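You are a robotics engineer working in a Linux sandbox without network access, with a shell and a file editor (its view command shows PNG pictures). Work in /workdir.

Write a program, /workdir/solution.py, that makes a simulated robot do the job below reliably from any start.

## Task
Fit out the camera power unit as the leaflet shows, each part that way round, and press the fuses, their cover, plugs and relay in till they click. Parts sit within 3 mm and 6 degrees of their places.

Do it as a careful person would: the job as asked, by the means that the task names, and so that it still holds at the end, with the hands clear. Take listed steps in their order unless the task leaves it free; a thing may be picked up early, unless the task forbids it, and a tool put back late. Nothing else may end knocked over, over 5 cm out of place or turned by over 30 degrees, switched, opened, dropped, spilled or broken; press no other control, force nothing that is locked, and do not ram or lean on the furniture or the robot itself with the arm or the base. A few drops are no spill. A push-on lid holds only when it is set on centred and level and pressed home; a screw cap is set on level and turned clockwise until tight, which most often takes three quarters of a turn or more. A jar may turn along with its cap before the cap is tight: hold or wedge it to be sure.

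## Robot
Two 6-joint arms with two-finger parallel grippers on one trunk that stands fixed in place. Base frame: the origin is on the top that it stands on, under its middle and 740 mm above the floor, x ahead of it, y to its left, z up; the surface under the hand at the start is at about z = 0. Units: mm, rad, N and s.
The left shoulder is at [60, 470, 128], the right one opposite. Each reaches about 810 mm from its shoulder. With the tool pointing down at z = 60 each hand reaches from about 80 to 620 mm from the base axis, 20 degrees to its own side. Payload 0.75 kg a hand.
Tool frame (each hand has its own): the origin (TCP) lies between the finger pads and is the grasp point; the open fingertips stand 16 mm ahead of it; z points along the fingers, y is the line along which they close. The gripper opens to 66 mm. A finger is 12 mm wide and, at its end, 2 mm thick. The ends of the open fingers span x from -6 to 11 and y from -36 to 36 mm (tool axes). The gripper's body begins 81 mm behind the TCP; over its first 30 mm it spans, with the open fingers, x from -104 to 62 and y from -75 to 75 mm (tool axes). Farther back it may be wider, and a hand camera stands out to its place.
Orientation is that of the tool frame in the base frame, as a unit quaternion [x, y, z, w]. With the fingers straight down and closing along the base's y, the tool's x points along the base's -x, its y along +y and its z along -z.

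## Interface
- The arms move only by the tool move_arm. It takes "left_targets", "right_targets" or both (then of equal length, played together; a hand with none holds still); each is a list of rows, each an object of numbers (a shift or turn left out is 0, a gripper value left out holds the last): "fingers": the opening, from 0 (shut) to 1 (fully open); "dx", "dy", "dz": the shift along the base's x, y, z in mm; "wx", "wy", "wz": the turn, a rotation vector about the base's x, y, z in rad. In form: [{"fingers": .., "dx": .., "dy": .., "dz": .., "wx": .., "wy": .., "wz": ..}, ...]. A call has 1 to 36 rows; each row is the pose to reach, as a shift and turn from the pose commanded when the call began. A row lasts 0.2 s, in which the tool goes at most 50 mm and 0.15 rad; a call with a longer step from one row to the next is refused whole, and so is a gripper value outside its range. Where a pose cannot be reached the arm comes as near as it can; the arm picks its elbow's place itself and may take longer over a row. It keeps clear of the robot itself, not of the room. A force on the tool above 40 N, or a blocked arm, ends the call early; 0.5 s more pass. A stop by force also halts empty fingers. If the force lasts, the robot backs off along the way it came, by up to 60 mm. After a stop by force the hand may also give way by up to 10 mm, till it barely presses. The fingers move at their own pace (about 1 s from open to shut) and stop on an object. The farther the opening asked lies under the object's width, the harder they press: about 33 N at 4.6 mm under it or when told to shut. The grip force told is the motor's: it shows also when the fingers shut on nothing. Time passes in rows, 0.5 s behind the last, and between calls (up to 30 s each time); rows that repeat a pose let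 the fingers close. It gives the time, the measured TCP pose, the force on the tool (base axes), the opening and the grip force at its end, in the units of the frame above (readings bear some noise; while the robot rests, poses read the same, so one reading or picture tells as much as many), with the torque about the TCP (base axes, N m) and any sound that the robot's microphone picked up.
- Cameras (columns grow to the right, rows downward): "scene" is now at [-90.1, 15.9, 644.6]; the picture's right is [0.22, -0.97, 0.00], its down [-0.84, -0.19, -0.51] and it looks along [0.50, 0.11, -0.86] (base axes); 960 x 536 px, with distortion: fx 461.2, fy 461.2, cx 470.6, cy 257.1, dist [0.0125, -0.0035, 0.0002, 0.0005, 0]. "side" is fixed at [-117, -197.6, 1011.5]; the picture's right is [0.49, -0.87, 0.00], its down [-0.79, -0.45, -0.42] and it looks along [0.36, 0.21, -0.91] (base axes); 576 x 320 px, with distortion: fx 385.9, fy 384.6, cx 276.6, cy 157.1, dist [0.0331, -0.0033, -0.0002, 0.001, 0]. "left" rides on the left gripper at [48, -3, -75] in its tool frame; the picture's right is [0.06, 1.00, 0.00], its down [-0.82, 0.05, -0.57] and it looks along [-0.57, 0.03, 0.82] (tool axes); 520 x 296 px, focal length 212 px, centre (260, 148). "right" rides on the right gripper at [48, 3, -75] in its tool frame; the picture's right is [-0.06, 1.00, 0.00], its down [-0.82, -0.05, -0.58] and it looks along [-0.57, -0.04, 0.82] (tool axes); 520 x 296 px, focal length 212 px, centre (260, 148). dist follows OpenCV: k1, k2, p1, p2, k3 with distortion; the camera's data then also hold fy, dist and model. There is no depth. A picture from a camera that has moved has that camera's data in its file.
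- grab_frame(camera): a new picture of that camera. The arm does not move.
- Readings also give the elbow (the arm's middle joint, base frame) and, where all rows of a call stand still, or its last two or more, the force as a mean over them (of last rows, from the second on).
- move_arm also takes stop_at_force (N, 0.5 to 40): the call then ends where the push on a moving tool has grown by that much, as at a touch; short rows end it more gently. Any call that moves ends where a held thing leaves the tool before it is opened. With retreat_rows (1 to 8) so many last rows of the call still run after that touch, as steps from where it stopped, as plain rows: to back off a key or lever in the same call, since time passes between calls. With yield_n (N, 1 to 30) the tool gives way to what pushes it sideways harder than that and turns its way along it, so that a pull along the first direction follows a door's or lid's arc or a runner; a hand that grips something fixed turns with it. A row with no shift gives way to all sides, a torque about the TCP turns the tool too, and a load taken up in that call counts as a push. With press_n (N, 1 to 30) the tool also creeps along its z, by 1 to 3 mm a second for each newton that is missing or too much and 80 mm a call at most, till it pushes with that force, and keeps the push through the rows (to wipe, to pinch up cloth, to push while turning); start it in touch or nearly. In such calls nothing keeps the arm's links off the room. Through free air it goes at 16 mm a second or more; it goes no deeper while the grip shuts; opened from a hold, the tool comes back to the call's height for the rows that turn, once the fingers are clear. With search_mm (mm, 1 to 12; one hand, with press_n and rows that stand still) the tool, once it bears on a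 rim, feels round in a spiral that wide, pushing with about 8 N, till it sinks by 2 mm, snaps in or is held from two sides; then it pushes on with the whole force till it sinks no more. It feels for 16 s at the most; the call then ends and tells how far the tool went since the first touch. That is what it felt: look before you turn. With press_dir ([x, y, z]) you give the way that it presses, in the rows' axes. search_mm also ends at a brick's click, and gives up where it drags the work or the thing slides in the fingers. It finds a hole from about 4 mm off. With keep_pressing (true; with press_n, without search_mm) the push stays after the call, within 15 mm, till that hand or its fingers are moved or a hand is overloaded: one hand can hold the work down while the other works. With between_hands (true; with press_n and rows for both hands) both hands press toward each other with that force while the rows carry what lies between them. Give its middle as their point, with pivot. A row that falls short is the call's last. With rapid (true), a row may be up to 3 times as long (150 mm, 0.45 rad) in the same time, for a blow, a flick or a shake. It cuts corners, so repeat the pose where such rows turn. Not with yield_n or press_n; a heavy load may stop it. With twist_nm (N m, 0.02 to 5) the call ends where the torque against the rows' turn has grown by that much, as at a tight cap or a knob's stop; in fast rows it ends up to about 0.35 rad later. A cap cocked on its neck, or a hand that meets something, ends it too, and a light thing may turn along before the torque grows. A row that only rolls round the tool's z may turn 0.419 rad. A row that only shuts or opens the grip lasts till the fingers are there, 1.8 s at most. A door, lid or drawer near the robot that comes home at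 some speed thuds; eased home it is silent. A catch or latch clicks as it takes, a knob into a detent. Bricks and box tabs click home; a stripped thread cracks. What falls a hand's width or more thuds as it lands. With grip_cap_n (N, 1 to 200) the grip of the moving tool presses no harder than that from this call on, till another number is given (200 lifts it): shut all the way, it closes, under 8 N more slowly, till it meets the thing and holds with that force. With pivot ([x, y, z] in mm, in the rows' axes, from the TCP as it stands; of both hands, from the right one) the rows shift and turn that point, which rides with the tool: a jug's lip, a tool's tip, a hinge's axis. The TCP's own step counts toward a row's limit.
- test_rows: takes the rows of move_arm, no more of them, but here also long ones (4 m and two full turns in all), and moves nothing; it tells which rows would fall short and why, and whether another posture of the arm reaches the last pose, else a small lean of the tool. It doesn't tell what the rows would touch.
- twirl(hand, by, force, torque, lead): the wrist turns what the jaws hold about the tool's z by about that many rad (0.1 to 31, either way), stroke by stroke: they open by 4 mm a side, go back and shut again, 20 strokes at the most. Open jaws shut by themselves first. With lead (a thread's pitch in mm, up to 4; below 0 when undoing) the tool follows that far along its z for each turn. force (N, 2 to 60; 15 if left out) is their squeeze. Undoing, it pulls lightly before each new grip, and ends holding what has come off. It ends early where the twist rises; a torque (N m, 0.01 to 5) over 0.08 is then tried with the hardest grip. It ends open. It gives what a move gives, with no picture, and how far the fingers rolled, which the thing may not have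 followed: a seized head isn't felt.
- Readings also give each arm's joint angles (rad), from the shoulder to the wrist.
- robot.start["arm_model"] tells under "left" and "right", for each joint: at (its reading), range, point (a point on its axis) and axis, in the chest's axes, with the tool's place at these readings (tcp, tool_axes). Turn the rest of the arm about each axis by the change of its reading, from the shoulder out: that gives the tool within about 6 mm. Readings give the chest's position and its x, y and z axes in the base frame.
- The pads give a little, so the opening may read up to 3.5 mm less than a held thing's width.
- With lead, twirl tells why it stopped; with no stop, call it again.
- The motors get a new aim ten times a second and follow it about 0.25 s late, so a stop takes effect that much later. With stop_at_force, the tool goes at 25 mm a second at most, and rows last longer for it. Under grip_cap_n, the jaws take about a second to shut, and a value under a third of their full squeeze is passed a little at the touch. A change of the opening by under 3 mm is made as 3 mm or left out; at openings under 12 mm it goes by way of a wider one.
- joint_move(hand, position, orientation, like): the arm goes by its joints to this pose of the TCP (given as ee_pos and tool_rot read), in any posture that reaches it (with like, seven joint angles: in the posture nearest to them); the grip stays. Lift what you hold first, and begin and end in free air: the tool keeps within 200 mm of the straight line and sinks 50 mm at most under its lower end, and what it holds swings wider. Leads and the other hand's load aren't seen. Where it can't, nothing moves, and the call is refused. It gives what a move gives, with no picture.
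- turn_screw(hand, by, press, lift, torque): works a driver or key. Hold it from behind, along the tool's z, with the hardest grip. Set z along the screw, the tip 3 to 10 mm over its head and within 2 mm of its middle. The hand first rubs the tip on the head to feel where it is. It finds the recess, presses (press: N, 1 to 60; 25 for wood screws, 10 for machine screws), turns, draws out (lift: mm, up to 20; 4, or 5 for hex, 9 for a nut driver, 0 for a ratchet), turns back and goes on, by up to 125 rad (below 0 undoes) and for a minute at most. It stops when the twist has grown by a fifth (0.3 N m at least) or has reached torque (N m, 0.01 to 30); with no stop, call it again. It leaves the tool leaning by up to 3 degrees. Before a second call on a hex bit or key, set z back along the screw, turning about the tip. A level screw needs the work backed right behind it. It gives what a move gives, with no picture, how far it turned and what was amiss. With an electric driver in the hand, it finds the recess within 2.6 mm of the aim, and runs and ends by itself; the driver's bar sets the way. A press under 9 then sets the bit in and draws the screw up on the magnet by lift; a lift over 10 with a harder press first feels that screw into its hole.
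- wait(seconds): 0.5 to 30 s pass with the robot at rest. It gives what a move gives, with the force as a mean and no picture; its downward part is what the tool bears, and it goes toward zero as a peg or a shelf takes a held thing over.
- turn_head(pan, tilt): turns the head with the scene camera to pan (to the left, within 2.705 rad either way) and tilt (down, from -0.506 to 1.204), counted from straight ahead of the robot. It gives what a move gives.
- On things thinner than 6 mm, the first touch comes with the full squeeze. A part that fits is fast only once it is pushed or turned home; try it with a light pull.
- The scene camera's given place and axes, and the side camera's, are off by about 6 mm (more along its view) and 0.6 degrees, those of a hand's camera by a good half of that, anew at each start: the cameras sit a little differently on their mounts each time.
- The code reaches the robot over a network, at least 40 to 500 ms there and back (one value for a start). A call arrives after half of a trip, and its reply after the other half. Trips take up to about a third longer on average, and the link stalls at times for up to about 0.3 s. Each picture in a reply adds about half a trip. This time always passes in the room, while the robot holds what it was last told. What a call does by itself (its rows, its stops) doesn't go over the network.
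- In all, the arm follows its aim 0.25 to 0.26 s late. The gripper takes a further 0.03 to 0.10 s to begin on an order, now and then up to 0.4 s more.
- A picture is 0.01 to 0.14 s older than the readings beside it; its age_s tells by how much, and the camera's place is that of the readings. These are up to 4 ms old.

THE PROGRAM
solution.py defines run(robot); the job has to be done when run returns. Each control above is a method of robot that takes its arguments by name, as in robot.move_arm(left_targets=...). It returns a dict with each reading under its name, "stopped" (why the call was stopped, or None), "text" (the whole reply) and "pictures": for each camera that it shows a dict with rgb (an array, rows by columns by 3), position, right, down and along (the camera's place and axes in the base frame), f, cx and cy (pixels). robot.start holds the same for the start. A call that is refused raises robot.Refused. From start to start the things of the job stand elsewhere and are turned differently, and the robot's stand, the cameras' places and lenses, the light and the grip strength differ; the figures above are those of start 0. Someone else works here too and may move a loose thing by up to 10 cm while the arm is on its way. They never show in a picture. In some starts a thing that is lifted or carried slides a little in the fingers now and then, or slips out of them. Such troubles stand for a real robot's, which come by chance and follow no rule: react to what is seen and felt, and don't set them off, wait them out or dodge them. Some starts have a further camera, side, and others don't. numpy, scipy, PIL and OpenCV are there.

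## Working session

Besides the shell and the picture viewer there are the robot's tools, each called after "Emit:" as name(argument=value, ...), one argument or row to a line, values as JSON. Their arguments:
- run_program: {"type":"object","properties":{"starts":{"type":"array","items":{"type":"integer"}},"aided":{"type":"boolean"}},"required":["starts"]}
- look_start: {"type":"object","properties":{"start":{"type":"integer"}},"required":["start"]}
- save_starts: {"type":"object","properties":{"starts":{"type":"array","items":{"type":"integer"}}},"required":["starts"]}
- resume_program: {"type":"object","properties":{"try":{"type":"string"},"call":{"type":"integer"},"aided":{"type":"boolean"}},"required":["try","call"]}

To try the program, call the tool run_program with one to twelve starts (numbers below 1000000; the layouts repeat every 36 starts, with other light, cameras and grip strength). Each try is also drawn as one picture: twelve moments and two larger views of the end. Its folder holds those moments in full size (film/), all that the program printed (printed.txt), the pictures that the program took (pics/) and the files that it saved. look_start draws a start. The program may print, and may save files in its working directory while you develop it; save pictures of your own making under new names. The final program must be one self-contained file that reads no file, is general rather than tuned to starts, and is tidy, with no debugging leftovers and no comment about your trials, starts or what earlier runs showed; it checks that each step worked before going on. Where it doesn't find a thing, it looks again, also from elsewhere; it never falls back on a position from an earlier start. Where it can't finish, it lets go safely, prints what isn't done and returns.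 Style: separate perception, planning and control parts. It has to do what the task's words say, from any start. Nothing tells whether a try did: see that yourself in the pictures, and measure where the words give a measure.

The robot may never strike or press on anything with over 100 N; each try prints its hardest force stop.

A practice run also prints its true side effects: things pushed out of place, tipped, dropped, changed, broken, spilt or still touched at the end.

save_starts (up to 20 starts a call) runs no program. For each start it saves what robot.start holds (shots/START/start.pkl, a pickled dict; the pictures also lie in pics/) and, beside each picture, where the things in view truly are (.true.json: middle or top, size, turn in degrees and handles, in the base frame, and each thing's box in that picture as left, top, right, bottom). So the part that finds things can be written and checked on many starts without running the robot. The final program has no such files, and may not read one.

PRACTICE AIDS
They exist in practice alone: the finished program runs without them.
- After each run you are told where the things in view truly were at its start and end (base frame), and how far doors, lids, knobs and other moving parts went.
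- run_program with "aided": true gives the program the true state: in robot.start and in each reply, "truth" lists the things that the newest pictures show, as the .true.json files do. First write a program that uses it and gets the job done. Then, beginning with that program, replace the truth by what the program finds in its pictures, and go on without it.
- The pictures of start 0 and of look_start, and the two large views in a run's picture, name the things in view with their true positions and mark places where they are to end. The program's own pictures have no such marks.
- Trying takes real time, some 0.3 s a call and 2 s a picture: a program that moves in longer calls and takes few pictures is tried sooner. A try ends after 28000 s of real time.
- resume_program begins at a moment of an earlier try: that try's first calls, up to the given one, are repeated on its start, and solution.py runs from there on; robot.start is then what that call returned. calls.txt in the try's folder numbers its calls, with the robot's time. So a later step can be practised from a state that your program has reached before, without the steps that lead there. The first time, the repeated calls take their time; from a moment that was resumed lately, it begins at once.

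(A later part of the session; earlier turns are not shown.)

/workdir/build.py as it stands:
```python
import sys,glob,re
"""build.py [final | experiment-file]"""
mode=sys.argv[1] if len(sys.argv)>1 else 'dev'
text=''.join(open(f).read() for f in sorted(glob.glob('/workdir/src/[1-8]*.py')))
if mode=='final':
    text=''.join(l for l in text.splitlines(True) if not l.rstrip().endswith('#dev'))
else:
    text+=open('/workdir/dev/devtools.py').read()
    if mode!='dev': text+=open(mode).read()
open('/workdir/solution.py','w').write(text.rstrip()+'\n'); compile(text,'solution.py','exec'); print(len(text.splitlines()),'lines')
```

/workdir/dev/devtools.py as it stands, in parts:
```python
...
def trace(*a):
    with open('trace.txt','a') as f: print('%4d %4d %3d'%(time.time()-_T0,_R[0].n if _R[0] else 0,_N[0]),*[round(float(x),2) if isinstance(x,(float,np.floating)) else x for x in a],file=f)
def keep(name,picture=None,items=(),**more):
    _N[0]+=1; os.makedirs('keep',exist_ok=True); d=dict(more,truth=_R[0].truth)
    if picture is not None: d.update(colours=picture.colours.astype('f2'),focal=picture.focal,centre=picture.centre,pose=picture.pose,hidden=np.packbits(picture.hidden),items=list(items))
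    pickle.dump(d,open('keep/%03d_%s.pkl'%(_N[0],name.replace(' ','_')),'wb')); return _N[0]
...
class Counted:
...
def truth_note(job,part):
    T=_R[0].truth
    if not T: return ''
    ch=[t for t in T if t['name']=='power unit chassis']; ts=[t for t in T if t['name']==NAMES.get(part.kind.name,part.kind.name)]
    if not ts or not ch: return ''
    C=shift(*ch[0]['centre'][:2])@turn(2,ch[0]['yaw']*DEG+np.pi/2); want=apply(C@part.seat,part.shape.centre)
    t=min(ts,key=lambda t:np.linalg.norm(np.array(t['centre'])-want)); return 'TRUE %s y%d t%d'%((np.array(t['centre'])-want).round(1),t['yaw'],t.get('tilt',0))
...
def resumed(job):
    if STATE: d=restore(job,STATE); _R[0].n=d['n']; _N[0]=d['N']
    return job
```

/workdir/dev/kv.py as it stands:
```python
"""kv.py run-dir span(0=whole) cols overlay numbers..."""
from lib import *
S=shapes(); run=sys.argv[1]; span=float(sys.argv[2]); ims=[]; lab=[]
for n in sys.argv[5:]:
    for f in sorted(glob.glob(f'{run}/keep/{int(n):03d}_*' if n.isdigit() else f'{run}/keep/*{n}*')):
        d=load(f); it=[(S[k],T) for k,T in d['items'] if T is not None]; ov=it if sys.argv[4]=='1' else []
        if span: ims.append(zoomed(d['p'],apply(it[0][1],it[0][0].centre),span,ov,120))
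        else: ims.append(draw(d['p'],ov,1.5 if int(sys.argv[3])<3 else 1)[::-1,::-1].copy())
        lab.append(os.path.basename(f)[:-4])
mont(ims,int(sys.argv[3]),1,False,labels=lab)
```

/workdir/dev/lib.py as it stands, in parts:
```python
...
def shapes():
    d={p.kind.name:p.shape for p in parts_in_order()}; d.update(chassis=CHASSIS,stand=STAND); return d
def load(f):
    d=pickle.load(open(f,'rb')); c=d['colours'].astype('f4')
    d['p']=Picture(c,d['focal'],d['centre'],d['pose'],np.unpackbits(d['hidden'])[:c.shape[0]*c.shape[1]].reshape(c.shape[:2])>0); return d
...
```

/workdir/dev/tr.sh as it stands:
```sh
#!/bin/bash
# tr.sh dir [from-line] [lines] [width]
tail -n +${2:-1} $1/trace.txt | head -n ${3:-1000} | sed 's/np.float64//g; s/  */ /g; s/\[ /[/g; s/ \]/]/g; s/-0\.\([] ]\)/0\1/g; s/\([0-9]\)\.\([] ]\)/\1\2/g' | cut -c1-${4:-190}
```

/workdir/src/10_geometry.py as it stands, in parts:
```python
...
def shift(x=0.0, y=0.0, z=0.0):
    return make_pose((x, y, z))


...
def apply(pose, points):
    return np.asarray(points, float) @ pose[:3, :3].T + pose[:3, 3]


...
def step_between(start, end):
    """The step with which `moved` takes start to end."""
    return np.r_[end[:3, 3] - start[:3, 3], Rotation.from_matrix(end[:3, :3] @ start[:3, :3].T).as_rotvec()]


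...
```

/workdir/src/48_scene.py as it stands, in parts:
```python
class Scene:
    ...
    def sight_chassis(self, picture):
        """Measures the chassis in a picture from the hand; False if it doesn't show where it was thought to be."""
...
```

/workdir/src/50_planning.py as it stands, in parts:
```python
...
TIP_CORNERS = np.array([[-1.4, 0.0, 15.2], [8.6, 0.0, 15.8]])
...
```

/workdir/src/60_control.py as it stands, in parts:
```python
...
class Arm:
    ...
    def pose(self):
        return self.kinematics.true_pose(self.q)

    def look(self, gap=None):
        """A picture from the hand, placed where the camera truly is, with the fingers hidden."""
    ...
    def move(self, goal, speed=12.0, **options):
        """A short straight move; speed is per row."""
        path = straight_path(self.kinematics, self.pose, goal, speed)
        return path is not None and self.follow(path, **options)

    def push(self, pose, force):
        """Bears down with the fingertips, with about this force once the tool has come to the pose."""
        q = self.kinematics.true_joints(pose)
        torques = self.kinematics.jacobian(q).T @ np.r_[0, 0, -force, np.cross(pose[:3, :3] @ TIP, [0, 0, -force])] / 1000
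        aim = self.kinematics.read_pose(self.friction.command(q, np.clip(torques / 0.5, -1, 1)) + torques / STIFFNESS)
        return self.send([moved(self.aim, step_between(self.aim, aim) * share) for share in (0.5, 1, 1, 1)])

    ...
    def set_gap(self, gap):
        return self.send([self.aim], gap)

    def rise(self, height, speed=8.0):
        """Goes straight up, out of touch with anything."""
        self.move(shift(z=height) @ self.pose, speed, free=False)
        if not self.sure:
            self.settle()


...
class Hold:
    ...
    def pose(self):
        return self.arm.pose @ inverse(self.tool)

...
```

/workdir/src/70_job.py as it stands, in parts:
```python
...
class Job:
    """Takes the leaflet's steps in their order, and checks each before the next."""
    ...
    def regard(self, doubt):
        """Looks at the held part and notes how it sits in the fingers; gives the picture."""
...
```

View /workdir/view/a.png

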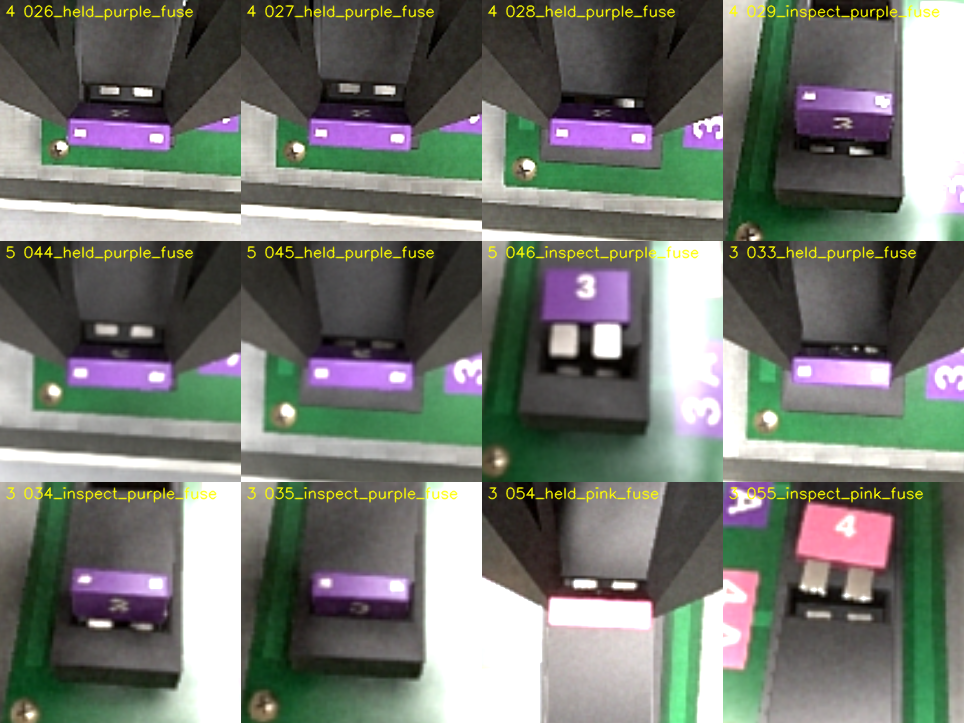

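```bash
cd /workdir/dev; cat > f1.py <<'E'
from lib import *
S=shapes()
for run in sys.argv[1:]:
  for f in sorted(glob.glob(f'../runs/{run}/keep/*fuse.pkl')):
    d=pickle.load(open(f,'rb')); k,T=d['items'][0] if d['items'] else (None,None)
    if not d['truth'] or T is None or 'search' in f or 'inspect' in f: continue
    t=[x for x in d['truth'] if x['name']==k]
    if not t: continue
    c=apply(T,S[k].centre); e=np.array(t[0]['centre'])-c
    if np.linalg.norm(e)>8: continue
    ch=[x for x in d['truth'] if 'chassis' in x['name']]
    ce=(np.array(ch[0]['centre'])-apply(d['chassis'],[0,0,11.3])).round(1) if ch and 'chassis' in d else ''
    print(run[-1],os.path.basename(f)[:-4].ljust(24),'err',e.round(1),'along %.1f'%(e@T[:3,2]),'z axis',T[:3,2].round(1),ce)
E
python3 f1.py 021_start0 021_start4 | awk '{k=$3; if (k ~ /look/ && p==1) next; p=(k ~ /look/); print}' | cut -c1-130 | head -70; ./tr.sh ../runs/021_start0 1 400 150 | grep 'lowered\|inspect\|push\|snap\|TROUBLE\|since' | head -90
```

```text
0 021_look_purple_fuse     err [1.8 2.9 0.5] along -0.4 z axis [ 0.8 -0.6 -0. ] 
0 022_look_purple_fuse     err [1.8 2.9 0.5] along -0.4 z axis [ 0.8 -0.6 -0. ] 
0 023_above_purple_fuse    err [2.  3.  1.3] along -0.4 z axis [ 0.8 -0.6 -0. ] 
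0 024_held_purple_fuse     err [1.6 3.9 1.1] along -1.2 z axis [ 0.8 -0.6 -0. ] 
0 025_held_purple_fuse     err [-0.7  2.5  1.6] along 0.7 z axis [-1. -0.  0.] [-1.2  3.  -0.1]
0 026_look_purple_fuse     err [-1.1  2.8 -0.2] along 1.2 z axis [-1.   0.  -0.1] 
0 027_look_purple_fuse     err [-1.1  2.8 -0.2] along 1.2 z axis [-1.   0.  -0.1] 
0 028_above_purple_fuse    err [-2.4  2.8  0.5] along 2.5 z axis [-1.   0.  -0.1] 
0 029_held_purple_fuse     err [-3.   2.4 -0.2] along 3.1 z axis [-1.  0. -0.] [-1.   2.9  0.1]
0 031_held_purple_fuse     err [-1.4  7.6 -0.5] along -0.7 z axis [-0. -0.  1.] [-1.3  3.3 -0.5]
0 045_look_purple_fuse     err [-1.5  2.8 -0.8] along -2.9 z axis [ 0.1 -1.   0. ] 
0 046_look_purple_fuse     err [-1.5  2.8 -0.8] along -2.9 z axis [ 0.1 -1.   0. ] 
0 047_look_purple_fuse     err [-1.5  2.8 -0.8] along -2.9 z axis [ 0.1 -1.   0. ] 
0 048_above_purple_fuse    err [-1.5  3.  -0.1] along -3.2 z axis [ 0.1 -1.   0. ] 
0 049_held_purple_fuse     err [-1.7  3.3  0.3] along -3.4 z axis [ 0.1 -1.   0. ] [-1.   2.9 -0. ]
0 050_held_purple_fuse     err [-1.3  2.5  0.4] along 0.3 z axis [-0. -0.  1.] [-1.   2.9 -0. ]
0 051_held_purple_fuse     err [-1.2  3.  -0.4] along -0.4 z axis [-0. -0.  1.] [-1.2  3.1 -0.6]
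0 052_held_purple_fuse     err [-1.5  3.1 -0.1] along -0.1 z axis [-0. -0.  1.] [-1.3  3.2 -0.7]
0 056_look_pink_fuse       err [-0.2  3.1 -0.1] along 0.4 z axis [1.  0.2 0. ] 
0 057_look_pink_fuse       err [-0.2  3.1 -0.1] along 0.4 z axis [1.  0.2 0. ] 
0 058_above_pink_fuse      err [-0.1  2.8 -0.5] along 0.4 z axis [ 1.   0.2 -0. ] 
0 059_held_pink_fuse       err [0.5 2.5 0.5] along 1.0 z axis [ 1.   0.2 -0. ] [-1.4  2.9  0.1]
0 060_held_pink_fuse       err [-1.   3.1  0.6] along 0.6 z axis [-0. -0.  1.] [-1.4  2.9  0.1]
0 061_held_pink_fuse       err [-1.2  2.5  0.5] along 0.6 z axis [0. 0. 1.] [-1.3  2.5 -0.1]
0 062_held_pink_fuse       err [-1.2  3.2  0.9] along 0.9 z axis [0. 0. 1.] [-1.3  2.6 -0.2]
0 066_look_orange_fuse     err [-0.1  2.3  0.3] along 2.1 z axis [-0.5  0.9 -0. ] 
0 067_look_orange_fuse     err [-0.1  2.3  0.3] along 2.1 z axis [-0.5  0.9 -0. ] 
0 068_look_orange_fuse     err [0.1 2.4 1.1] along 2.0 z axis [-0.5  0.9 -0. ] 
0 069_look_orange_fuse     err [0.1 2.4 1.1] along 2.0 z axis [-0.5  0.9 -0. ] 
0 070_above_orange_fuse    err [-0.1  2.7  1.8] along 2.4 z axis [-0.5  0.9 -0. ] 
0 071_held_orange_fuse     err [-0.   3.4  1.4] along 3.1 z axis [-0.5  0.9 -0. ] [-0.7  3.   0.5]
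0 072_held_orange_fuse     err [-0.9  2.6  1.8] along 2.1 z axis [-0.9  0.5  0. ] [-0.7  3.   0.5]
0 073_look_orange_fuse     err [-0.5  2.9 -0.1] along 1.9 z axis [-0.9  0.5  0. ] 
0 074_look_orange_fuse     err [-0.5  2.9 -0.1] along 1.9 z axis [-0.9  0.5  0. ] 
0 075_above_orange_fuse    err [-1.3  3.5  1.1] along 2.9 z axis [-0.9  0.5  0. ] 
0 076_held_orange_fuse     err [-2.2  3.2  0.5] along 3.5 z axis [-0.9  0.5 -0. ] [-1.   2.9 -0.1]
0 077_held_orange_fuse     err [-0.8  2.7  1.1] along 1.0 z axis [ 0. -0.  1.] [-1.   2.9 -0.1]
0 078_held_orange_fuse     err [-1.2  3.1  1.2] along 1.3 z axis [0. 0. 1.] [-1.2  2.7 -0.2]
0 079_held_orange_fuse     err [-0.7  3.3  1.2] along 1.2 z axis [0. 0. 1.] [-1.2  2.9 -0.1]
0 083_look_red_fuse        err [-0.   2.8 -0.5] along 1.2 z axis [-0.9  0.4  0.1] 
0 084_look_red_fuse        err [-0.   2.8 -0.5] along 1.2 z axis [-0.9  0.4  0.1] 
0 085_above_red_fuse       err [-1.   3.5  1.4] along 2.4 z axis [-0.9  0.4  0. ] 
0 086_held_red_fuse        err [-1.6  3.6  0.5] along 2.9 z axis [-0.9  0.4  0. ] [-1.3  3.1 -0.3]
0 087_held_red_fuse        err [-0.6  4.3  1.3] along 1.3 z axis [ 0. -0.  1.] [-1.3  3.1 -0.3]
0 088_held_red_fuse        err [-0.7  4.   1.7] along 1.7 z axis [ 0. -0.  1.] [-1.5  3.1 -0.8]
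0 089_held_red_fuse        err [-1.1  3.6  1.6] along 1.7 z axis [-0.  0.  1.] [-1.4  2.9 -0.3]
4 022_look_purple_fuse     err [7.9 0.4 0.2] along -1.0 z axis [-0.2  1.   0. ] 
4 023_look_purple_fuse     err [7.9 0.4 0.2] along -1.0 z axis [-0.2  1.   0. ] 
4 024_above_purple_fuse    err [7.2 1.3 0.8] along -0.1 z axis [-0.2  1.   0. ] 
4 025_held_purple_fuse     err [ 7.2  2.4 -0.1] along 1.0 z axis [-0.2  1.  -0. ] 
4 026_held_purple_fuse     err [ 6.5 -0.4  2. ] along 1.9 z axis [-0. -0.  1.] [ 7.4  0.3 -1.2]
4 027_held_purple_fuse     err [ 6.2 -0.1  1.7] along 1.7 z axis [-0. -0.  1.] [ 7.3 -0.  -0.3]
4 028_held_purple_fuse     err [ 7.  -0.4  1.4] along 1.4 z axis [ 0. -0.  1.] [ 6.9 -0.  -0.6]
 103 50 8 lowered 0.0 -1.0 [-0.3 -0.3 -0.2 -0.2 0 -0.2] [-1.1 0.3 6.2]
 112 56 9 inspect supply 0.97 490 [-0.1 -0.6 -0.1 0 0.8 0] ev [0.8 0.8 0.8] TRUE [-0.1 -1.1 0.2] y-90 t0
 161 84 17 lowered 0.0 -1.0 [-0.1 -2.2 -1 0.1 0.1 -0.3] [-18 23.1 -5.7]
 171 90 18 inspect battery 0.66 45 [-0.7 -0.8 -1.1 0.5 1.3 0.1] ev [0.5 0.5 0.5] TRUE [0.9 -1 -0.1] y-90 t0
 342 158 31 lowered 0.0 4.0 [0.3 0.2 9.7 0 -0.2 -0.1] [2.6 -5.8 13.6]
 352 163 31 lowered 0 4.74 [-0.5 -0.5 9.7 0 -0.2 -0.1] [0.9 -5.6 14.7]
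 362 168 31 lowered -1 4.75 [0 -1.6 9.6 0.3 0 0.2] [-3 5.1 12.4]
 371 173 31 lowered 1 4.55 [-0.2 0.9 9.5 0 -0.2 -0.1] [-1 -2.9 12.2]
 381 178 31 lowered -2 4.55 [-0.1 -2.6 9.4 -0.3 -0.3 0] [2.3 -4.4 11.8]
 391 183 31 lowered 2 4.36 [-0.5 1.5 9.4 -0.1 -0.1 0.1] [-8 12.8 9.6]
 407 193 34 lowered 0.0 4.0 [-0.1 0.3 8.9 -0.1 -0.3 -0.2] [-7.1 11.5 10]
 417 198 34 lowered 0 3.9 [-0.2 0.6 8.3 0.2 -0.3 -0.3] [2.3 -8.5 13.8]
 426 203 34 lowered -1 3.28 [-0.2 -1.6 7.9 0 -0.2 0.1] [-8.5 10.8 10.6]
 434 208 34 lowered 1 2.92 [0.8 -0.3 7.7 -0.4 -0.6 -0.4] [7.4 -18.4 16]
 443 213 34 lowered -2 2.69 [-0.9 -0.4 2 0.1 -0.1 0.1] [0.7 -2.2 -1.2]
 443 213 34 TROUBLE it has slipped out
 479 229 38 TROUBLE it is not where it seemed to be
 511 240 42 TROUBLE it is not where it seemed to be
 579 271 51 lowered 0.0 1.5 [-0.5 0 5.9 0 -0.1 0.3] [-1.8 -1.6 12.2]
 587 276 51 lowered 0 0.92 [-0.9 0.1 5.7 0 0 0.2] [-3.5 1.2 11.5]
 596 281 51 lowered -1 0.73 [-0.6 0 5.7 0.1 0.1 0.1] [-2.3 1.7 12.8]
 604 286 51 lowered 1 0.71 [-0.5 -0.1 4.7 -0.1 -0.1 0] [-9.3 11 10]
 614 292 52 inspect purple fuse 0.98 40 [0.2 0 5.6 0.5 -1.2 -1.3] ev [0.6 0.6 0.6] TRUE [0 0 4.9] y88 t1
 622 298 53 push 4 [0.3 0.2 4.7 -0.7 -0.5 0] [2.7 -1.3 18.6]
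 624 299 53 TEXT heard: snap
 624 299 53 push 8 [0 0.7 0.2 -0.4 -0.4 -0.1] [0.4 1.4 12.7]
 628 302 53 inspect purple fuse 0.85 35 [0 -0.3 -0.9 -1.1 -0.4 -1.3] ev [0.6 0.6 0.4] TRUE [0 0 -0.1] y88 t1
 695 328 61 lowered 0.0 1.5 [-0.5 -0.5 5.7 -0.6 -0.2 -0.3] [-9.5 10.1 11.3]
 703 332 61 lowered 0 3.21 [-0.4 -0.6 6.9 -0.5 -0.1 -0.1] [-0.7 5.1 13]
 715 338 61 lowered -1 -0.57 [1.1 0.7 2.9 -0.4 0.1 0.4] [-10.4 6.9 9.2]
 719 341 62 TEXT heard: snap
 726 344 62 inspect pink fuse 0.93 43 [-0.4 0.5 1.6 1.1 -2.3 3] ev [0.7 0.7 0.7] TRUE [0 0 0.9] y94 t5
 735 350 63 push 4 [1.1 -0.4 1.2 -0.2 -0.3 0] [2.5 -3.5 11.2]
 737 351 63 push 8 [1.2 -0.4 0.1 -0.2 -0.3 0] [3.3 -5.2 14.2]
 739 352 63 push 12 [1 -0.3 -0.4 -0.2 -0.3 0.1] [8.6 -11.4 17.5]
 741 353 63 push 16 [1 -0.3 -0.5 -0.2 -0.3 0.1] [6.6 -8.8 21.4]
 744 354 63 push 20 [1 -0.3 -0.7 -0.4 -0.3 0.1] [10.4 -12.4 25.6]
 746 355 63 push 24 [0.9 -0.3 -0.7 -0.5 -0.3 0] [4.7 -3.8 25.4]
 748 356 63 push 28 [0.8 0 -0.8 -0.4 -0.3 0] [5.7 -5.1 27.7]
 752 359 63 inspect pink fuse 0.98 40 [-0.2 0.9 -0.2 1.7 0 2] ev [0.7 0.7 0.7] TRUE [0 0 -0.1] y93 t1
 896 411 78 lowered 0.0 1.5 [-0.5 0.5 5 -0.7 -0.3 -0.2] [-0.1 2.7 11.9]
 906 416 78 lowered 0 0.03 [-0.1 -1.1 5.5 -0.7 -0.5 -0.1] [-8.4 10.2 11]
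 916 421 78 lowered -1 0.53 [0.2 0.4 3.3 -0.4 0 -0.2] [1.9 0.2 9.2]
 927 427 79 inspect orange fuse 0.98 42 [0 0.2 5 -0.1 1 -0.3] ev [0.8 0.8 0.8] TRUE [1 0 4.9] y90 t2
 935 433 80 push 4 [-0.8 -0.4 2.3 -0.4 -0.3 -0.3] [3.4 -2.6 13.4]
 937 434 80 TEXT heard: snap
 937 434 80 push 8 [-0.7 -0.1 0.1 -0.1 -0.3 -0.3] [0.3 -0.2 13.1]
 941 437 80 inspect orange fuse 1.0 43 [-0.1 0.3 0.9 1 -0.2 0.2] ev [0.7 0.7 0.7] TRUE [0 0 -0.1] y90 t2
1001 464 88 lowered 0.0 1.5 [-0.4 -0.8 6.9 -0.6 -0.3 -0.4] [-4.2 8.6 12.8]
1011 470 88 lowered 0 -0.55 [-0.7 -0.2 4.3 -0.6 -0.2 -0.3] [-6.1 5.9 10.8]
1021 476 89 inspect red fuse 0.97 38 [-0.1 -0.1 5.5 -1 -0.2 0.4] ev [0.7 0.7 0.7] TRUE [0 0 5.9] y91 t1
1027 482 90 push 4 [0.6 -1.2 4.6 -0.4 -0.2 -0.1] [-0.2 -1.8 15.3]
1029 483 90 TEXT heard: snap
1029 483 90 push 8 [0.2 -0.3 0.1 0.1 -0.1 -0.1] [0.8 -1 13.6]
1032 486 90 inspect red fuse 0.93 38 [-0.1 0 0.7 0.5 0.2 0.5] ev [0.7 0.7 0.7] TRUE [0 0 -0.1] y91 t1
1050 494 94 TROUBLE it is not where it seemed to be
1093 520 101 lowered 0.0 8.6 [0.6 -0.6 12.9 -0.4 -0.3 -0.1] [5.1 -7.7 16.1]
1101 521 101 TEXT the left tool went since the first touch: [-2.3, 0.9, -13.2] | heard: snap | stopped in row 2 (left hand): it sank and bears again, 
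1109 528 102 inspect fuse cover 0.92 34 [0.2 0 -1.1 0.1 0.3 0.1] ev [0.7 0.5 0.3] TRUE [0 0 -0.5] y90 t0
1180 574 115 lowered 0.0 1.5 [-0.5 -0.7 6.4 -0.4 -0.2 0] [-9.9 2.5 16.9]
1185 575 115 TEXT the left tool went since the first touch: [-1.2, 1.0, -6.0] | stopped in row 2 (left hand): it sank and bears again, or is held from
1191 582 116 inspect plug 0.84 32 [-1 -0.5 1.4 -0.5 1.4 -0.8] ev [0.6 0.6 0.6] TRUE [1 0 0.9] y88 t0
1195 588 117 push 4 [0.4 0.2 1.6 -0.1 -0.2 -0.1] [-1 0.2 12.5]
1197 589 117 push 8 [0.3 0.1 1.5 -0.1 -0.2 -0.1] [1.6 -1.1 18.4]
1198 590 117 TEXT heard: snap
1198 590 117 push 12 [0.4 0.4 0.6 0 -0.1 -0.1] [3.1 -1.8 18]
1200 593 117 inspect plug 0.74 28 [-1.4 -0.1 -0.6 0.2 1.7 -1.1] ev [0.6 0.6 0.5] TRUE [1 0 -0.1] y88 t0
1260 638 130 lowered 0.0 1.5 [0.9 -0.6 6.3 -1 -0.4 0.5] [-7.3 5.5 14.7]
1264 639 130 TEXT the left tool went since the first touch: [-1.1, 0.8, -6.6] | stopped in row 2 (left hand): it sank and bears again, or is held from
1267 642 131 TEXT heard: snap
1271 646 131 inspect plug 0.75 30 [0.4 -0.1 1.4 0.5 -0.7 -0.1] ev [0.5 0.6 0.5] TRUE [1 0 -0.1] y90 t0
1291 659 136 TROUBLE the fingers do not get down beside it
1354 706 148 lowered 0.0 1.5 [0.1 0 7.1 -0.5 -0.4 0.4] [-6.2 8.9 16.4]
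1357 707 148 TEXT the left tool went since the first touch: [-0.5, -0.2, -5.3] | stopped in row 2 (left hand): it sank and bears again, or is held fro
1363 714 149 inspect plug 0.68 26 [-0.7 -0.5 3.2 -0.7 1.2 -0.4] ev [0.3 0.5 0.5] TRUE [0 -1 0.9] y90 t0
1367 720 150 push 4 [0.8 -0.8 1.6 -0.2 -0.2 0] [5.1 -9 16.5]
1368 721 150 push 8 [0.8 -0.7 1.6 -0.2 -0.2 0] [0.7 -0.2 14.2]
1369 722 150 TEXT heard: snap
1369 722 150 push 12 [0.6 -0.3 0.8 -0.1 -0.1 0] [1.3 -1.9 17]
1372 725 150 inspect plug 0.82 31 [0.2 0.3 1.2 0.9 -0.6 0] ev [0.4 0.6 0.6] TRUE [0 0 -0.1] y90 t0
```

```bash
cd /workdir; cat > dev/e21.py <<'E'

STATE='/workdir/runs/021_start5/keep/state_182.pkl'
def run(robot):
    robot=Counted(robot); self=resumed(Job(robot))
    hold, arm, chassis = self.hold, self.left, self.scene.chassis
    part, kind = hold.part, hold.part.kind
    goal=lambda h,x=0,y=0: shift(x,y,h) @ chassis.pose @ part.seat @ hold.tool
    def log(tag,pic=True):
        if pic: keep(tag.replace('.',''),arm.look(),[(kind.name,hold.pose if self.hold else chassis.pose@part.seat)])
        trace(tag,step_between(goal(0), arm.pose) * D, arm.force, truth_note(self, part) if pic else '')
    for k in range(2):
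        self.scene.sight_chassis(self.regard(0.5)); log('aim',False); arm.move(goal(kind.rim+3),4)
    for y in (0,0.8,-0.8):
        trace('--- y',y)
        arm.move(goal(kind.rim+0,0,y),4); arm.move(goal(8,0,y),4); log('start')
        for h in (6,5,4,3,2,1):
            arm.move(goal(h,0,y),3,free=False); log('h %d'%h)
        if y!=-0.8: arm.rise(13-step_between(goal(0), arm.pose)[2],4); log('up')
    for f in (3,6,9,12):
        arm.push(arm.pose,f); log('push %d'%f)
    arm.set_gap(27); self.hold=None; log('open')
    arm.rise(20,6); log('risen')
E
python3 build.py dev/e21.py
```

```text
2124 lines
```

Emit:
resume_program(
  try="runs/021_start5",
  call=182,
  aided=true,
)

```text
start 5: the program ran to its end; ended at 584 s after 65 calls; force stops 0; side effects: none; picture: runs/022_start5/film.png
truly, at the start (base frame, mm): supply module middle [69.0, 294.0, 17.0], turned 138.0 degrees; backup battery middle [303.0, 410.0, 26.0], turned -122.0 degrees; purple fuse middle [298.0, 21.0, 9.0], turned -48.0 degrees; pink fuse middle [286.0, -111.0, 9.0], turned -175.0 degrees; orange fuse middle [101.0, 15.0, 3.0], turned 167.0 degrees; red fuse middle [450.0, -33.0, 3.0], turned -8.0 degrees; output plug middle [453.0, 380.0, 6.0], turned 34.0 degrees; output plug middle [159.0, 253.0, 6.0], turned 24.0 degrees; output plug middle [60.0, -78.0, 6.0], turned 65.0 degrees; output plug middle [425.0, 10.0, 6.0], turned 171.0 degrees; blue relay middle [470.0, 87.0, 14.0], turned 113.0 degrees; fuse cover middle [386.0, 535.0, 14.0], turned -89.0 degrees; diode ring middle [380.0, -364.0, 19.0], turned -90.0 degrees; power board middle [296.0, -364.0, 21.0], turned -90.0 degrees; ribbed parts board middle [338.0, -320.0, 8.0], turned -90.0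 degrees; tail cap middle [403.0, -655.0, 39.0], turned -78.0 degrees
truly, at the end (base frame, mm): supply module middle [368.0, 260.0, 23.0], turned -90.0 degrees; backup battery middle [368.0, 141.0, 32.0], turned -90.0 degrees; purple fuse middle [299.0, 281.0, 25.0], turned 1.0 degrees; pink fuse middle [286.0, -111.0, 9.0], turned -175.0 degrees; orange fuse middle [101.0, 15.0, 3.0], turned 167.0 degrees; red fuse middle [450.0, -33.0, 3.0], turned -8.0 degrees; output plug middle [453.0, 380.0, 6.0], turned 34.0 degrees; output plug middle [159.0, 253.0, 6.0], turned 24.0 degrees; output plug middle [60.0, -78.0, 6.0], turned 65.0 degrees; output plug middle [425.0, 10.0, 6.0], turned 171.0 degrees; blue relay middle [470.0, 87.0, 14.0], turned 113.0 degrees; fuse cover middle [386.0, 535.0, 14.0], turned -89.0 degrees; power unit chassis middle [313.0, 200.0, 11.0], turned -90.0 degrees; power board middle [296.0, -364.0, 21.0], turned -90.0 degrees; diode ring middle [380.0, -364.0, 19.0], turned -90.0 degrees; ribbed parts board middle [338.0, -320.0, 8.0], turned -90.0 degrees
```

```bash
cd /workdir; d=$(ls -d runs/* | tail -1); dev/tr.sh $d 1 100 200 | cut -d' ' -f4-
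```

```text
42 held 17.8 0.89 32 [0.2 0 -0.1 0 0.2 -0.1] ev 0.52
43 chassis 0.79 81 [-0.2 0.2 0.8 -0.1 0.2 0]
43 aim [2 0.5 22.3 0.1 -0.5 0.4] [1.6 -3.5 5.3] 
43 held 17.8 0.86 30 [0 0 -0.3 0 -0.3 0] ev 0.52
44 chassis 0.81 85 [-0.1 0.1 -0.2 0 0 0]
44 aim [-0.2 0.8 13.1 -0.5 -0.1 -0.1] [2.7 -2.9 5.6] 
44 --- y 0
45 start [-1.1 1.4 7.8 -0.1 0 0.1] [2.4 -2.8 5.8] TRUE [-1 1 10.9] y-90 t3
46 h 6 [-0.9 1.1 5.8 0.1 0.2 0] [-8.7 10.7 3.1] TRUE [-1 1 8.9] y-90 t3
47 h 5 [0.1 0.6 5.8 0 -0.2 0.3] [-6.7 7.2 5.6] TRUE [0 0 8.9] y-90 t1
48 h 4 [0.1 0.4 5.3 -0.1 -0.1 0.1] [0.5 -2.9 9] TRUE [0 0 7.9] y-90 t1
49 h 3 [0.1 0.4 4.7 -0.1 -0.1 0.1] [-0.2 -1.3 8.2] TRUE [0 0 7.9] y-90 t1
50 h 2 [0.1 0.5 4.3 -0.1 -0.1 0] [-0.8 1 7.9] TRUE [0 0 6.9] y-90 t1
51 h 1 [0 0.6 3.5 0.1 -0.5 0.2] [-3.7 5.3 9.6] TRUE [0 0 6.9] y-90 t1
52 up [-0.5 1.2 12.5 0.2 -0.7 0.5] [-1 2.3 -9] TRUE [-1 1 15.8] y-89 t1
52 --- y 0.8
53 start [-0.7 2.5 8.7 0.1 0 0.1] [9.2 -13.6 -4.9] TRUE [-1 2 11.9] y-90 t1
54 h 6 [-0.3 1.1 6.1 -0.1 -0.1 -0.1] [-5 6.9 4] TRUE [0 1 8.9] y-90 t1
55 h 5 [0 0.8 6.1 -0.1 -0.2 -0.1] [-6 8.8 2.9] TRUE [0 0 8.9] y-90 t1
56 h 4 [-0.1 0.8 5.5 -0.1 -0.2 0] [-4.3 4.4 5.9] TRUE [0 0 8.9] y-90 t1
57 h 3 [0.1 0.8 4.8 -0.2 -0.3 0.2] [-1.1 0.8 7.9] TRUE [0 0 7.9] y-90 t1
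58 h 2 [0.1 0.8 4.6 -0.2 -0.2 0.1] [-1.6 0.4 7.1] TRUE [0 0 7.9] y-90 t1
59 h 1 [0 0.9 4.2 -0.3 -0.2 0.1] [-2.1 0.6 7.9] TRUE [0 0 6.9] y-90 t1
60 up [-0.5 2 13.2 -0.2 -0.5 0.4] [-0.9 1.9 -8.4] TRUE [-1 1 15.8] y-90 t1
60 --- y -0.8
61 start [0 -0.2 7.8 0.2 -0.1 0.2] [-9.7 11.1 2.3] TRUE [0 -1 10.9] y-90 t1
62 h 6 [0.8 -1.1 6.2 -0.2 -0.1 -0.1] [-0.2 -0.3 4.5] TRUE [1 -2 8.9] y-90 t1
63 h 5 [0 -0.8 5 -0.1 0 0] [2.2 -1.2 5.3] TRUE [0 -2 7.9] y-90 t1
64 h 4 [0.2 -0.3 5 0 -0.1 0.1] [1.8 -2.5 6.8] TRUE [0 -1 7.9] y-90 t4
65 h 3 [0.1 -0.1 4.4 0 -0.2 0.2] [-2.3 2.4 8.8] TRUE [0 -1 7.9] y-90 t4
66 h 2 [0 -0.2 3.9 0 -0.1 0.2] [-3.8 3.1 8.9] TRUE [0 -1 6.9] y-90 t4
67 h 1 [0.2 -0.3 3.4 0 -0.1 0.2] [-4.4 5.1 8.6] TRUE [0 -1 6.9] y-90 t4
68 push 3 [0.2 -0.4 3.4 0.1 -0.1 0.1] [-1.3 -1 10.1] TRUE [0 -1 6.9] y-90 t4
69 push 6 [0.2 -0.4 3.3 0.1 -0.1 0.1] [-1.8 -0.9 13.8] TRUE [0 -1 6.9] y-90 t4
70 push 9 [0.1 -0.1 3.4 0.2 -0.2 0] [1.7 -3.9 18.1] TRUE [0 -1 6.9] y-90 t4
71 push 12 [0.1 -0.3 3.4 0.3 -0.3 -0.2] [2.3 -2.8 20.8] TRUE [0 -1 6.9] y-90 t4
72 open [2.9 -0.2 3.4 0.2 -0.8 -0.8] [4.9 -5.6 20.3] TRUE [2 -10 2.9] y-7 t90
73 risen [3 -0.1 22.1 0.2 -1 -0.6] [-0.4 1.9 -9.1] TRUE [2 -10 2.9] y1 t90
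```

```bash
cd /workdir/dev; ./tr.sh ../runs/021_start5 1 400 170 | sed -n '/fit purple/,/insert purple/p' | cut -d' ' -f4- | head -24; python3 f1.py 021_start5 021_start3 | awk '{k=$3; if ($2 ~ /look/ && p==1) next; p=($2 ~ /look/); print}' | cut -c1-130 | head -34; python3 - <<'E'
from lib import *
for r,n in (('021_start5',182),('021_start4',112),('021_start3',233),('021_start3',133)):
    h=pickle.load(open(f'../runs/{r}/keep/state_{n}.pkl','rb'))['hold']
    print(r,'planned',apply(h[2][0],TIP_CORNERS)[:,[0,2]].round(1).tolist(),'grasp',apply(h[4],TIP_CORNERS)[:,[0,2]].round(1).tolist(),'tool',apply(h[5],TIP_CORNERS)[:,[0,2]].round(1).tolist())
E
```

```text
29 CHECKPOINT 115 fit purple fuse
30 chassis from the head 0.94 238 [-0.1 0.1 0 0 0 0]
30 spotted fuse 81 (390 538) plug 93 (427 12) plug 93 (163 255) plug 92 (458 381) red 89 (453 -31) rela 87 (472 88) oran 78 (104 18) purp 74 (305 23) plug 66 (63
30 located purple fuse left score 0.67 lead 0.0 tint 0.94 0.93 42 [301.5 23 8.5] [-1 0 0] was [305.6 23.6 2.5]
30 located purple fuse left score 0.64 lead 0.01 tint 0.86 0.91 60 [301.5 23 8.6] [-1 0 0] was [305.6 23.6 2.5]
33 neighbour 0.43 136 [-0.8 0 -0.2 0.1 0.3 -0.2]
33 calibration 42 [1.4 1.1 0.8 0.5 0.9 0.5 1 0.7 1.1 0.7]
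33 calibrated right [-2.3 -4 0 0 0 0]
33 located purple fuse right score 0.62 lead 0.05 tint 0.94 1.0 42 [301.4 23 8.8] [-1 0 0.1] was [301.5 23 8.6]
35 neighbour 0.54 82 [-0.6 -0.1 -0.3 0.2 0.3 -0.1]
35 pick purple fuse right cost 12.03 gap 24.0 depth 3.06 width 19.0 [-0.2 0.2 -0.9] staged
35 above 0.88 28 [-0.4 0.6 -0.6 -0.1 -0.2 0.3] like 0.57 ev 0.75
36 down [0.8 0.5 0.5 0.1 -0.1 0] [7.6 11.2 1.4]
36 shut 17.9 [0.7 0.5 0.6 0.1 -0.1 0]
36 held 17.9 0.9 36 [-0.6 0 0.4 0 1.2 -0.2] ev 0.72
37 held 17.9 0.95 39 [-0.2 0 0.2 0 1.2 -0.1] ev 0.7
38 located purple fuse left score 0.58 lead 0.05 tint 0.85 0.93 53 [181 97.5 2.9] [-1 0 -0.1] was [180 100 2.6]
40 neighbour 0.77 120 [0.2 -0.2 0 0 -0.1 0]
40 pick purple fuse left cost 0.79 gap 33.0 depth 4.7 width 19.0 [0.7 -0.4 -0.6] 
40 above 0.92 36 [2.1 -0.6 -1.1 -0.1 0.4 0.2] like 0.75 ev 0.73
41 down [-0.3 -1 0.9 -0.3 0.1 0] [0.2 13 6.5]
41 shut 17.8 [0.5 -2.6 1.5 -0.6 0 0.1]
41 held 17.8 1.0 34 [-0.1 0.1 -0.1 0 -0.1 -0.1] ev 0.64
42 CHECKPOINT 182 insert purple fuse
5 031_look_purple_fuse     err [-3.5 -2.   0.4] along 0.9 z axis [-0.7  0.7 -0. ] 
5 036_above_purple_fuse    err [-3.  -2.6  0.8] along 0.2 z axis [-0.7  0.7  0.1] 
5 037_held_purple_fuse     err [-1.5 -3.5  1.5] along -1.5 z axis [-0.7  0.7  0. ] [-4.  -2.1 -0. ]
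5 038_held_purple_fuse     err [-2.4 -3.2  2.2] along 0.4 z axis [-0.9  0.5 -0. ] [-4.  -2.1 -0. ]
5 039_look_purple_fuse     err [-4.  -2.5  0.1] along 2.1 z axis [-0.9  0.5 -0.1] 
5 041_above_purple_fuse    err [-6.  -2.   1.2] along 4.2 z axis [-0.9  0.5 -0. ] 
5 042_held_purple_fuse     err [-5.6 -1.3  0.1] along 4.2 z axis [-0.9  0.5 -0.1] [-4.2 -2.  -0.1]
5 043_held_purple_fuse     err [-4.1 -2.8  2.3] along 2.4 z axis [-0.  0.  1.] [-4.2 -2.  -0.1]
5 044_held_purple_fuse     err [-4.  -2.5  2.5] along 2.5 z axis [ 0. -0.  1.] [-3.7 -2.2 -1. ]
5 045_held_purple_fuse     err [-4.  -2.7  3. ] along 3.0 z axis [-0.  0.  1.] [-3.7 -2.2 -1. ]
3 026_held_purple_fuse     err [-5.6 -5.3  0.7] along 2.3 z axis [-0.9  0.5 -0. ] [-3.6 -8.7 -0.3]
3 031_held_purple_fuse     err [-1.1 -7.7 -0. ] along -0.0 z axis [0. 0. 1.] [-4.  -8.7 -0.4]
3 032_held_purple_fuse     err [-1.5 -7.2 -0.6] along -0.7 z axis [0. 0. 1.] [-3.8 -8.3 -0.8]
3 033_held_purple_fuse     err [-1.6 -6.9  0.3] along 0.3 z axis [-0. -0.  1.] [-3.9 -8.2 -1.2]
3 043_held_pink_fuse       err [-5.  -5.2  2.9] along 1.8 z axis [-0.9  0.5 -0. ] [-3.7 -8.7 -0.3]
3 051_held_pink_fuse       err [-1.5 -7.4  2.1] along 2.2 z axis [ 0. -0.  1.] [-3.7 -8.8  0.2]
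3 053_held_pink_fuse       err [-1.8 -7.4  1.4] along 1.3 z axis [0. 0. 1.] [-3.6 -8.9 -0.3]
021_start5 planned [[-5.8, 8.7], [2.2, 14.7]] grasp [[-6.6, 8.4], [1.4, 14.4]] tool [[-6.6, 8.4], [1.4, 14.4]]
021_start4 planned [[-5.8, 8.7], [2.2, 14.7]] grasp [[-6.7, 8.8], [1.2, 14.9]] tool [[-6.7, 8.8], [1.2, 14.9]]
021_start3 planned [[-5.8, 8.7], [2.2, 14.7]] grasp [[-6.5, 9.1], [1.6, 15.0]] tool [[-6.5, 9.1], [1.6, 15.0]]
021_start3 planned [[-5.8, 8.7], [2.2, 14.7]] grasp [[-6.4, 8.9], [1.7, 14.7]] tool [[-6.4, 8.9], [1.7, 14.7]]
```

```bash
cd /workdir/dev; ./tr.sh ../runs/021_start0 1 400 170 | sed -n '/pick purple fuse left/,/slipped/p' | cut -d' ' -f3- | grep -v lowered | head -22; python3 kv.py ../runs/021_start0 45 4 1 28 29 30 31 32 33 34 35
```

```text
139 27 pick purple fuse left cost 0.79 gap 33.0 depth 4.7 width 19.0 [0.8 0 -0.6] 
142 27 above 0.85 33 [1.3 0 -0.7 -0.1 0.1 -0.2] like 0.69 ev 0.71
145 28 down [-0.6 -0.7 0.8 -0.3 -0.1 -0.4] [-4.7 -3.5 7.8]
146 28 shut 17.9 [-0.2 0.6 0.7 0 -0.2 -0.1]
148 28 held 17.9 0.92 33 [0.1 0.1 0.1 0.1 1.2 -0.3] ev 0.59
150 29 CHECKPOINT 150 insert purple fuse
151 29 held 17.7 0.31 11 [-1.1 0 -0.6 0 -1.1 0] ev 0.25
151 30 chassis 0.78 90 [0.3 -0.4 0.5 -0.1 -0.2 0]
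151 30 off seat [-0.2 -0.8 20.9 -1 0.1 0.1] [1.1 -2.6 5.2] TRUE [0 4 20.8] y-90 t6
153 30 held 17.7 0.21 7 [-0.5 0 -0.3 0 0.2 -0.1] ev 0.14
153 31 chassis 0.84 90 [0 0 0.3 0 0 0]
153 31 off seat [-0.1 0.3 15.7 1.5 -0.2 0.1] [-4.3 8.5 3.2] TRUE [0 5 15.8] y-90 t7
184 31 held 17.7 0.33 12 [-0.8 0.2 -0.6 0 -1.4 0.1] ev 0.16
184 32 chassis 0.79 89 [-0.1 0 -0.4 0 0 0]
184 32 off seat [0.1 1.8 10 -1.5 -0.1 -0.1] [-8 12.8 9.6] TRUE [0 7 9.9] y-90 t14
186 32 held 17.7 0.31 11 [-0.6 0 -0.4 0 -0.9 0] ev 0.08
186 33 chassis 0.83 91 [-0.2 0.1 0.2 -0.1 0 0]
186 33 off seat [0 1 19.6 -1 0 -0.1] [0.8 -0.5 -7.7] TRUE [0 7 19.8] y-90 t14
188 33 held 17.7 0.43 16 [-0.9 0.2 -0.6 0 -1.5 0.1] ev 0.14
188 34 chassis 0.76 87 [0.4 -0.1 0.4 -0.1 0 0]
188 34 off seat [0.2 -0.3 16.1 -0.5 0.2 -0.1] [-6.7 14.8 0.9] TRUE [0 6 16.8] y-90 t15
213 34 TEXT stopped in row 4 (left hand): the held thing left the toolTraceback (most recent call last):
  File "/workdir/dev/kv.py", line 7, in <module>
    if span: ims.append(zoomed(d['p'],apply(it[0][1],it[0][0].centre),span,ov,120))
                                            ~~^^^
IndexError: list index out of range
```

View /workdir/view/a.png

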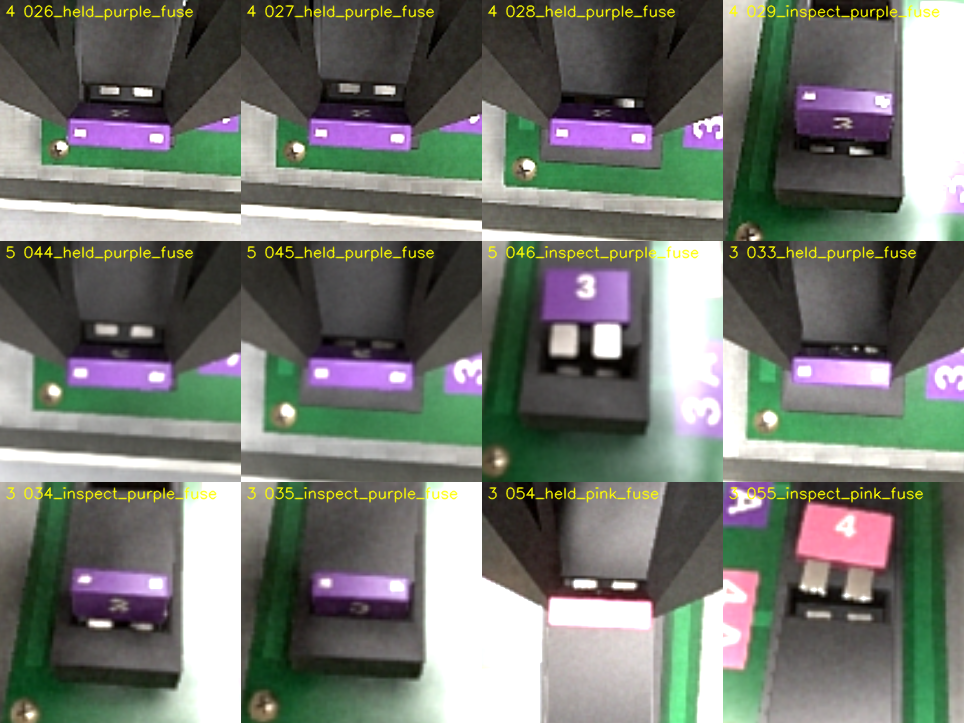

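```bash
cd /workdir/dev; python3 kv.py ../runs/021_start0 45 4 1 29 30 31 32 33 34; ./tr.sh ../runs/021_start0 1 400 170 | sed -n '/slipped/,/insert purple/p' | cut -d' ' -f3- | cut -c1-150 | head -30;  ./tr.sh ../runs/021_start0 1 700 170 | sed -n '/fit fuse cover/,$p' | grep -B4 TROUBLE | cut -d' ' -f3- | cut -c1-150
```

```text
213 34 TROUBLE it has slipped out
218 34 CHECKPOINT 218 fit purple fuse
221 35 chassis from the head 0.94 273 [-0.5 0.1 0 0 0 -0.1]
221 35 spotted fuse 92 (217 311) plug 95 (436 -197) plug 93 (450 129) rela 90 (167 20) plug 90 (451 33) red 90 (394 -113) plug 83 (346 -161) oran 78 (
226 35 located purple fuse left score 0.14 lead 0.0 tint 0.37 0.29 14 [309.1 193.8 16] [-1 0 -0.1] was [320.7 206.4 2.5]
229 35 located purple fuse left score 0.12 lead 0.02 tint 0.61 0.5 36 [309.3 193.2 19.9] [-1 -0.2 0] was [320.7 206.4 2.5]
229 38 TROUBLE it is not where it seemed to be
229 38 CHECKPOINT 229 fit purple fuse
232 39 chassis from the head 0.94 273 [0 0 0 0 0 0]
232 39 spotted fuse 92 (217 311) plug 95 (436 -196) plug 93 (450 129) red 90 (394 -113) plug 90 (451 33) rela 90 (167 19) plug 83 (346 -161) oran 77 (
237 39 located purple fuse left score 0.21 lead 0.02 tint 0.48 0.54 29 [306.8 196.5 17.4] [-1 0.1 0] was [320.7 206.4 2.5]
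240 39 located purple fuse left score 0.14 lead 0.02 tint 0.55 0.26 21 [307.7 192.8 25.2] [-1 0 0] was [320.7 206.4 2.5]
240 42 TROUBLE it is not where it seemed to be
240 42 CHECKPOINT 240 fit purple fuse
243 43 chassis from the head 0.94 273 [0 0 0 0 0 0]
243 43 spotted fuse 92 (217 311) plug 94 (436 -196) plug 92 (450 129) red 90 (394 -113) plug 90 (451 33) rela 90 (167 19) plug 83 (346 -161) oran 78 (
245 44 spotted purp 58 (313 185)
250 44 located purple fuse left score 0.39 lead 0.17 tint 0.81 0.8 36 [306 198.4 26.4] [-1 -0.1 0] was [313.4 185.8 2.6]
252 44 located purple fuse left score 0.45 lead 0.09 tint 0.87 0.81 61 [306.5 199.2 25.8] [-1 0.1 0] was [313.4 185.8 2.6]
252 47 neighbour 0.9 718 [0.3 0.3 -0.9 0.4 -0.1 0.2]
252 47 pick purple fuse left cost 2.98 gap 33.0 depth 3.06 width 19.0 [0 0.7 -0.7] 
254 47 above 0.74 29 [0.2 -0.2 -0.7 0.1 0.6 -0.7] like 0.55 ev 0.56
257 48 down [-0.2 0.4 -0.8 0.3 0.1 0.1] [-8.1 13.1 5.6]
258 48 shut 17.9 [-0.5 -0.6 -1.1 0.1 0.3 0.1]
260 48 held 17.9 0.74 26 [-1 0 0.4 -0.2 -0.7 0.4] ev 0.7
262 49 CHECKPOINT 262 insert purple fuse
91 CHECKPOINT 486 fit fuse cover
92 chassis from the head 0.97 244 [0.1 0 0 0 0 -0.1]
92 spotted fuse 92 (217 311) plug 95 (436 -197) plug 92 (450 129) rela 90 (167 20) plug 90 (451 33) plug 83 (346 -161)
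92 located fuse cover left score 0.51 lead 0.47 tint 0.96 0.51 43 [224.5 316.6 14.1] [0 0 1] was [217.9 311.3 14]
94 TROUBLE it is not where it seemed to be
--
135 neighbour 0.83 60 [-0.2 0.2 0.3 0.3 0.2 0]
135 pick plug left cost 0.54 gap 29.5 depth 10.5 width 15.5 [0 0 -1] staged
135 above 0.93 27 [0.4 0 1.3 0 0.1 0.5] like 0.65 ev 0.73
136 down [0.4 -0.3 3.4 -0.2 0.1 0.2] [-2.8 1.5 -1]
136 TROUBLE the fingers do not get down beside it
```

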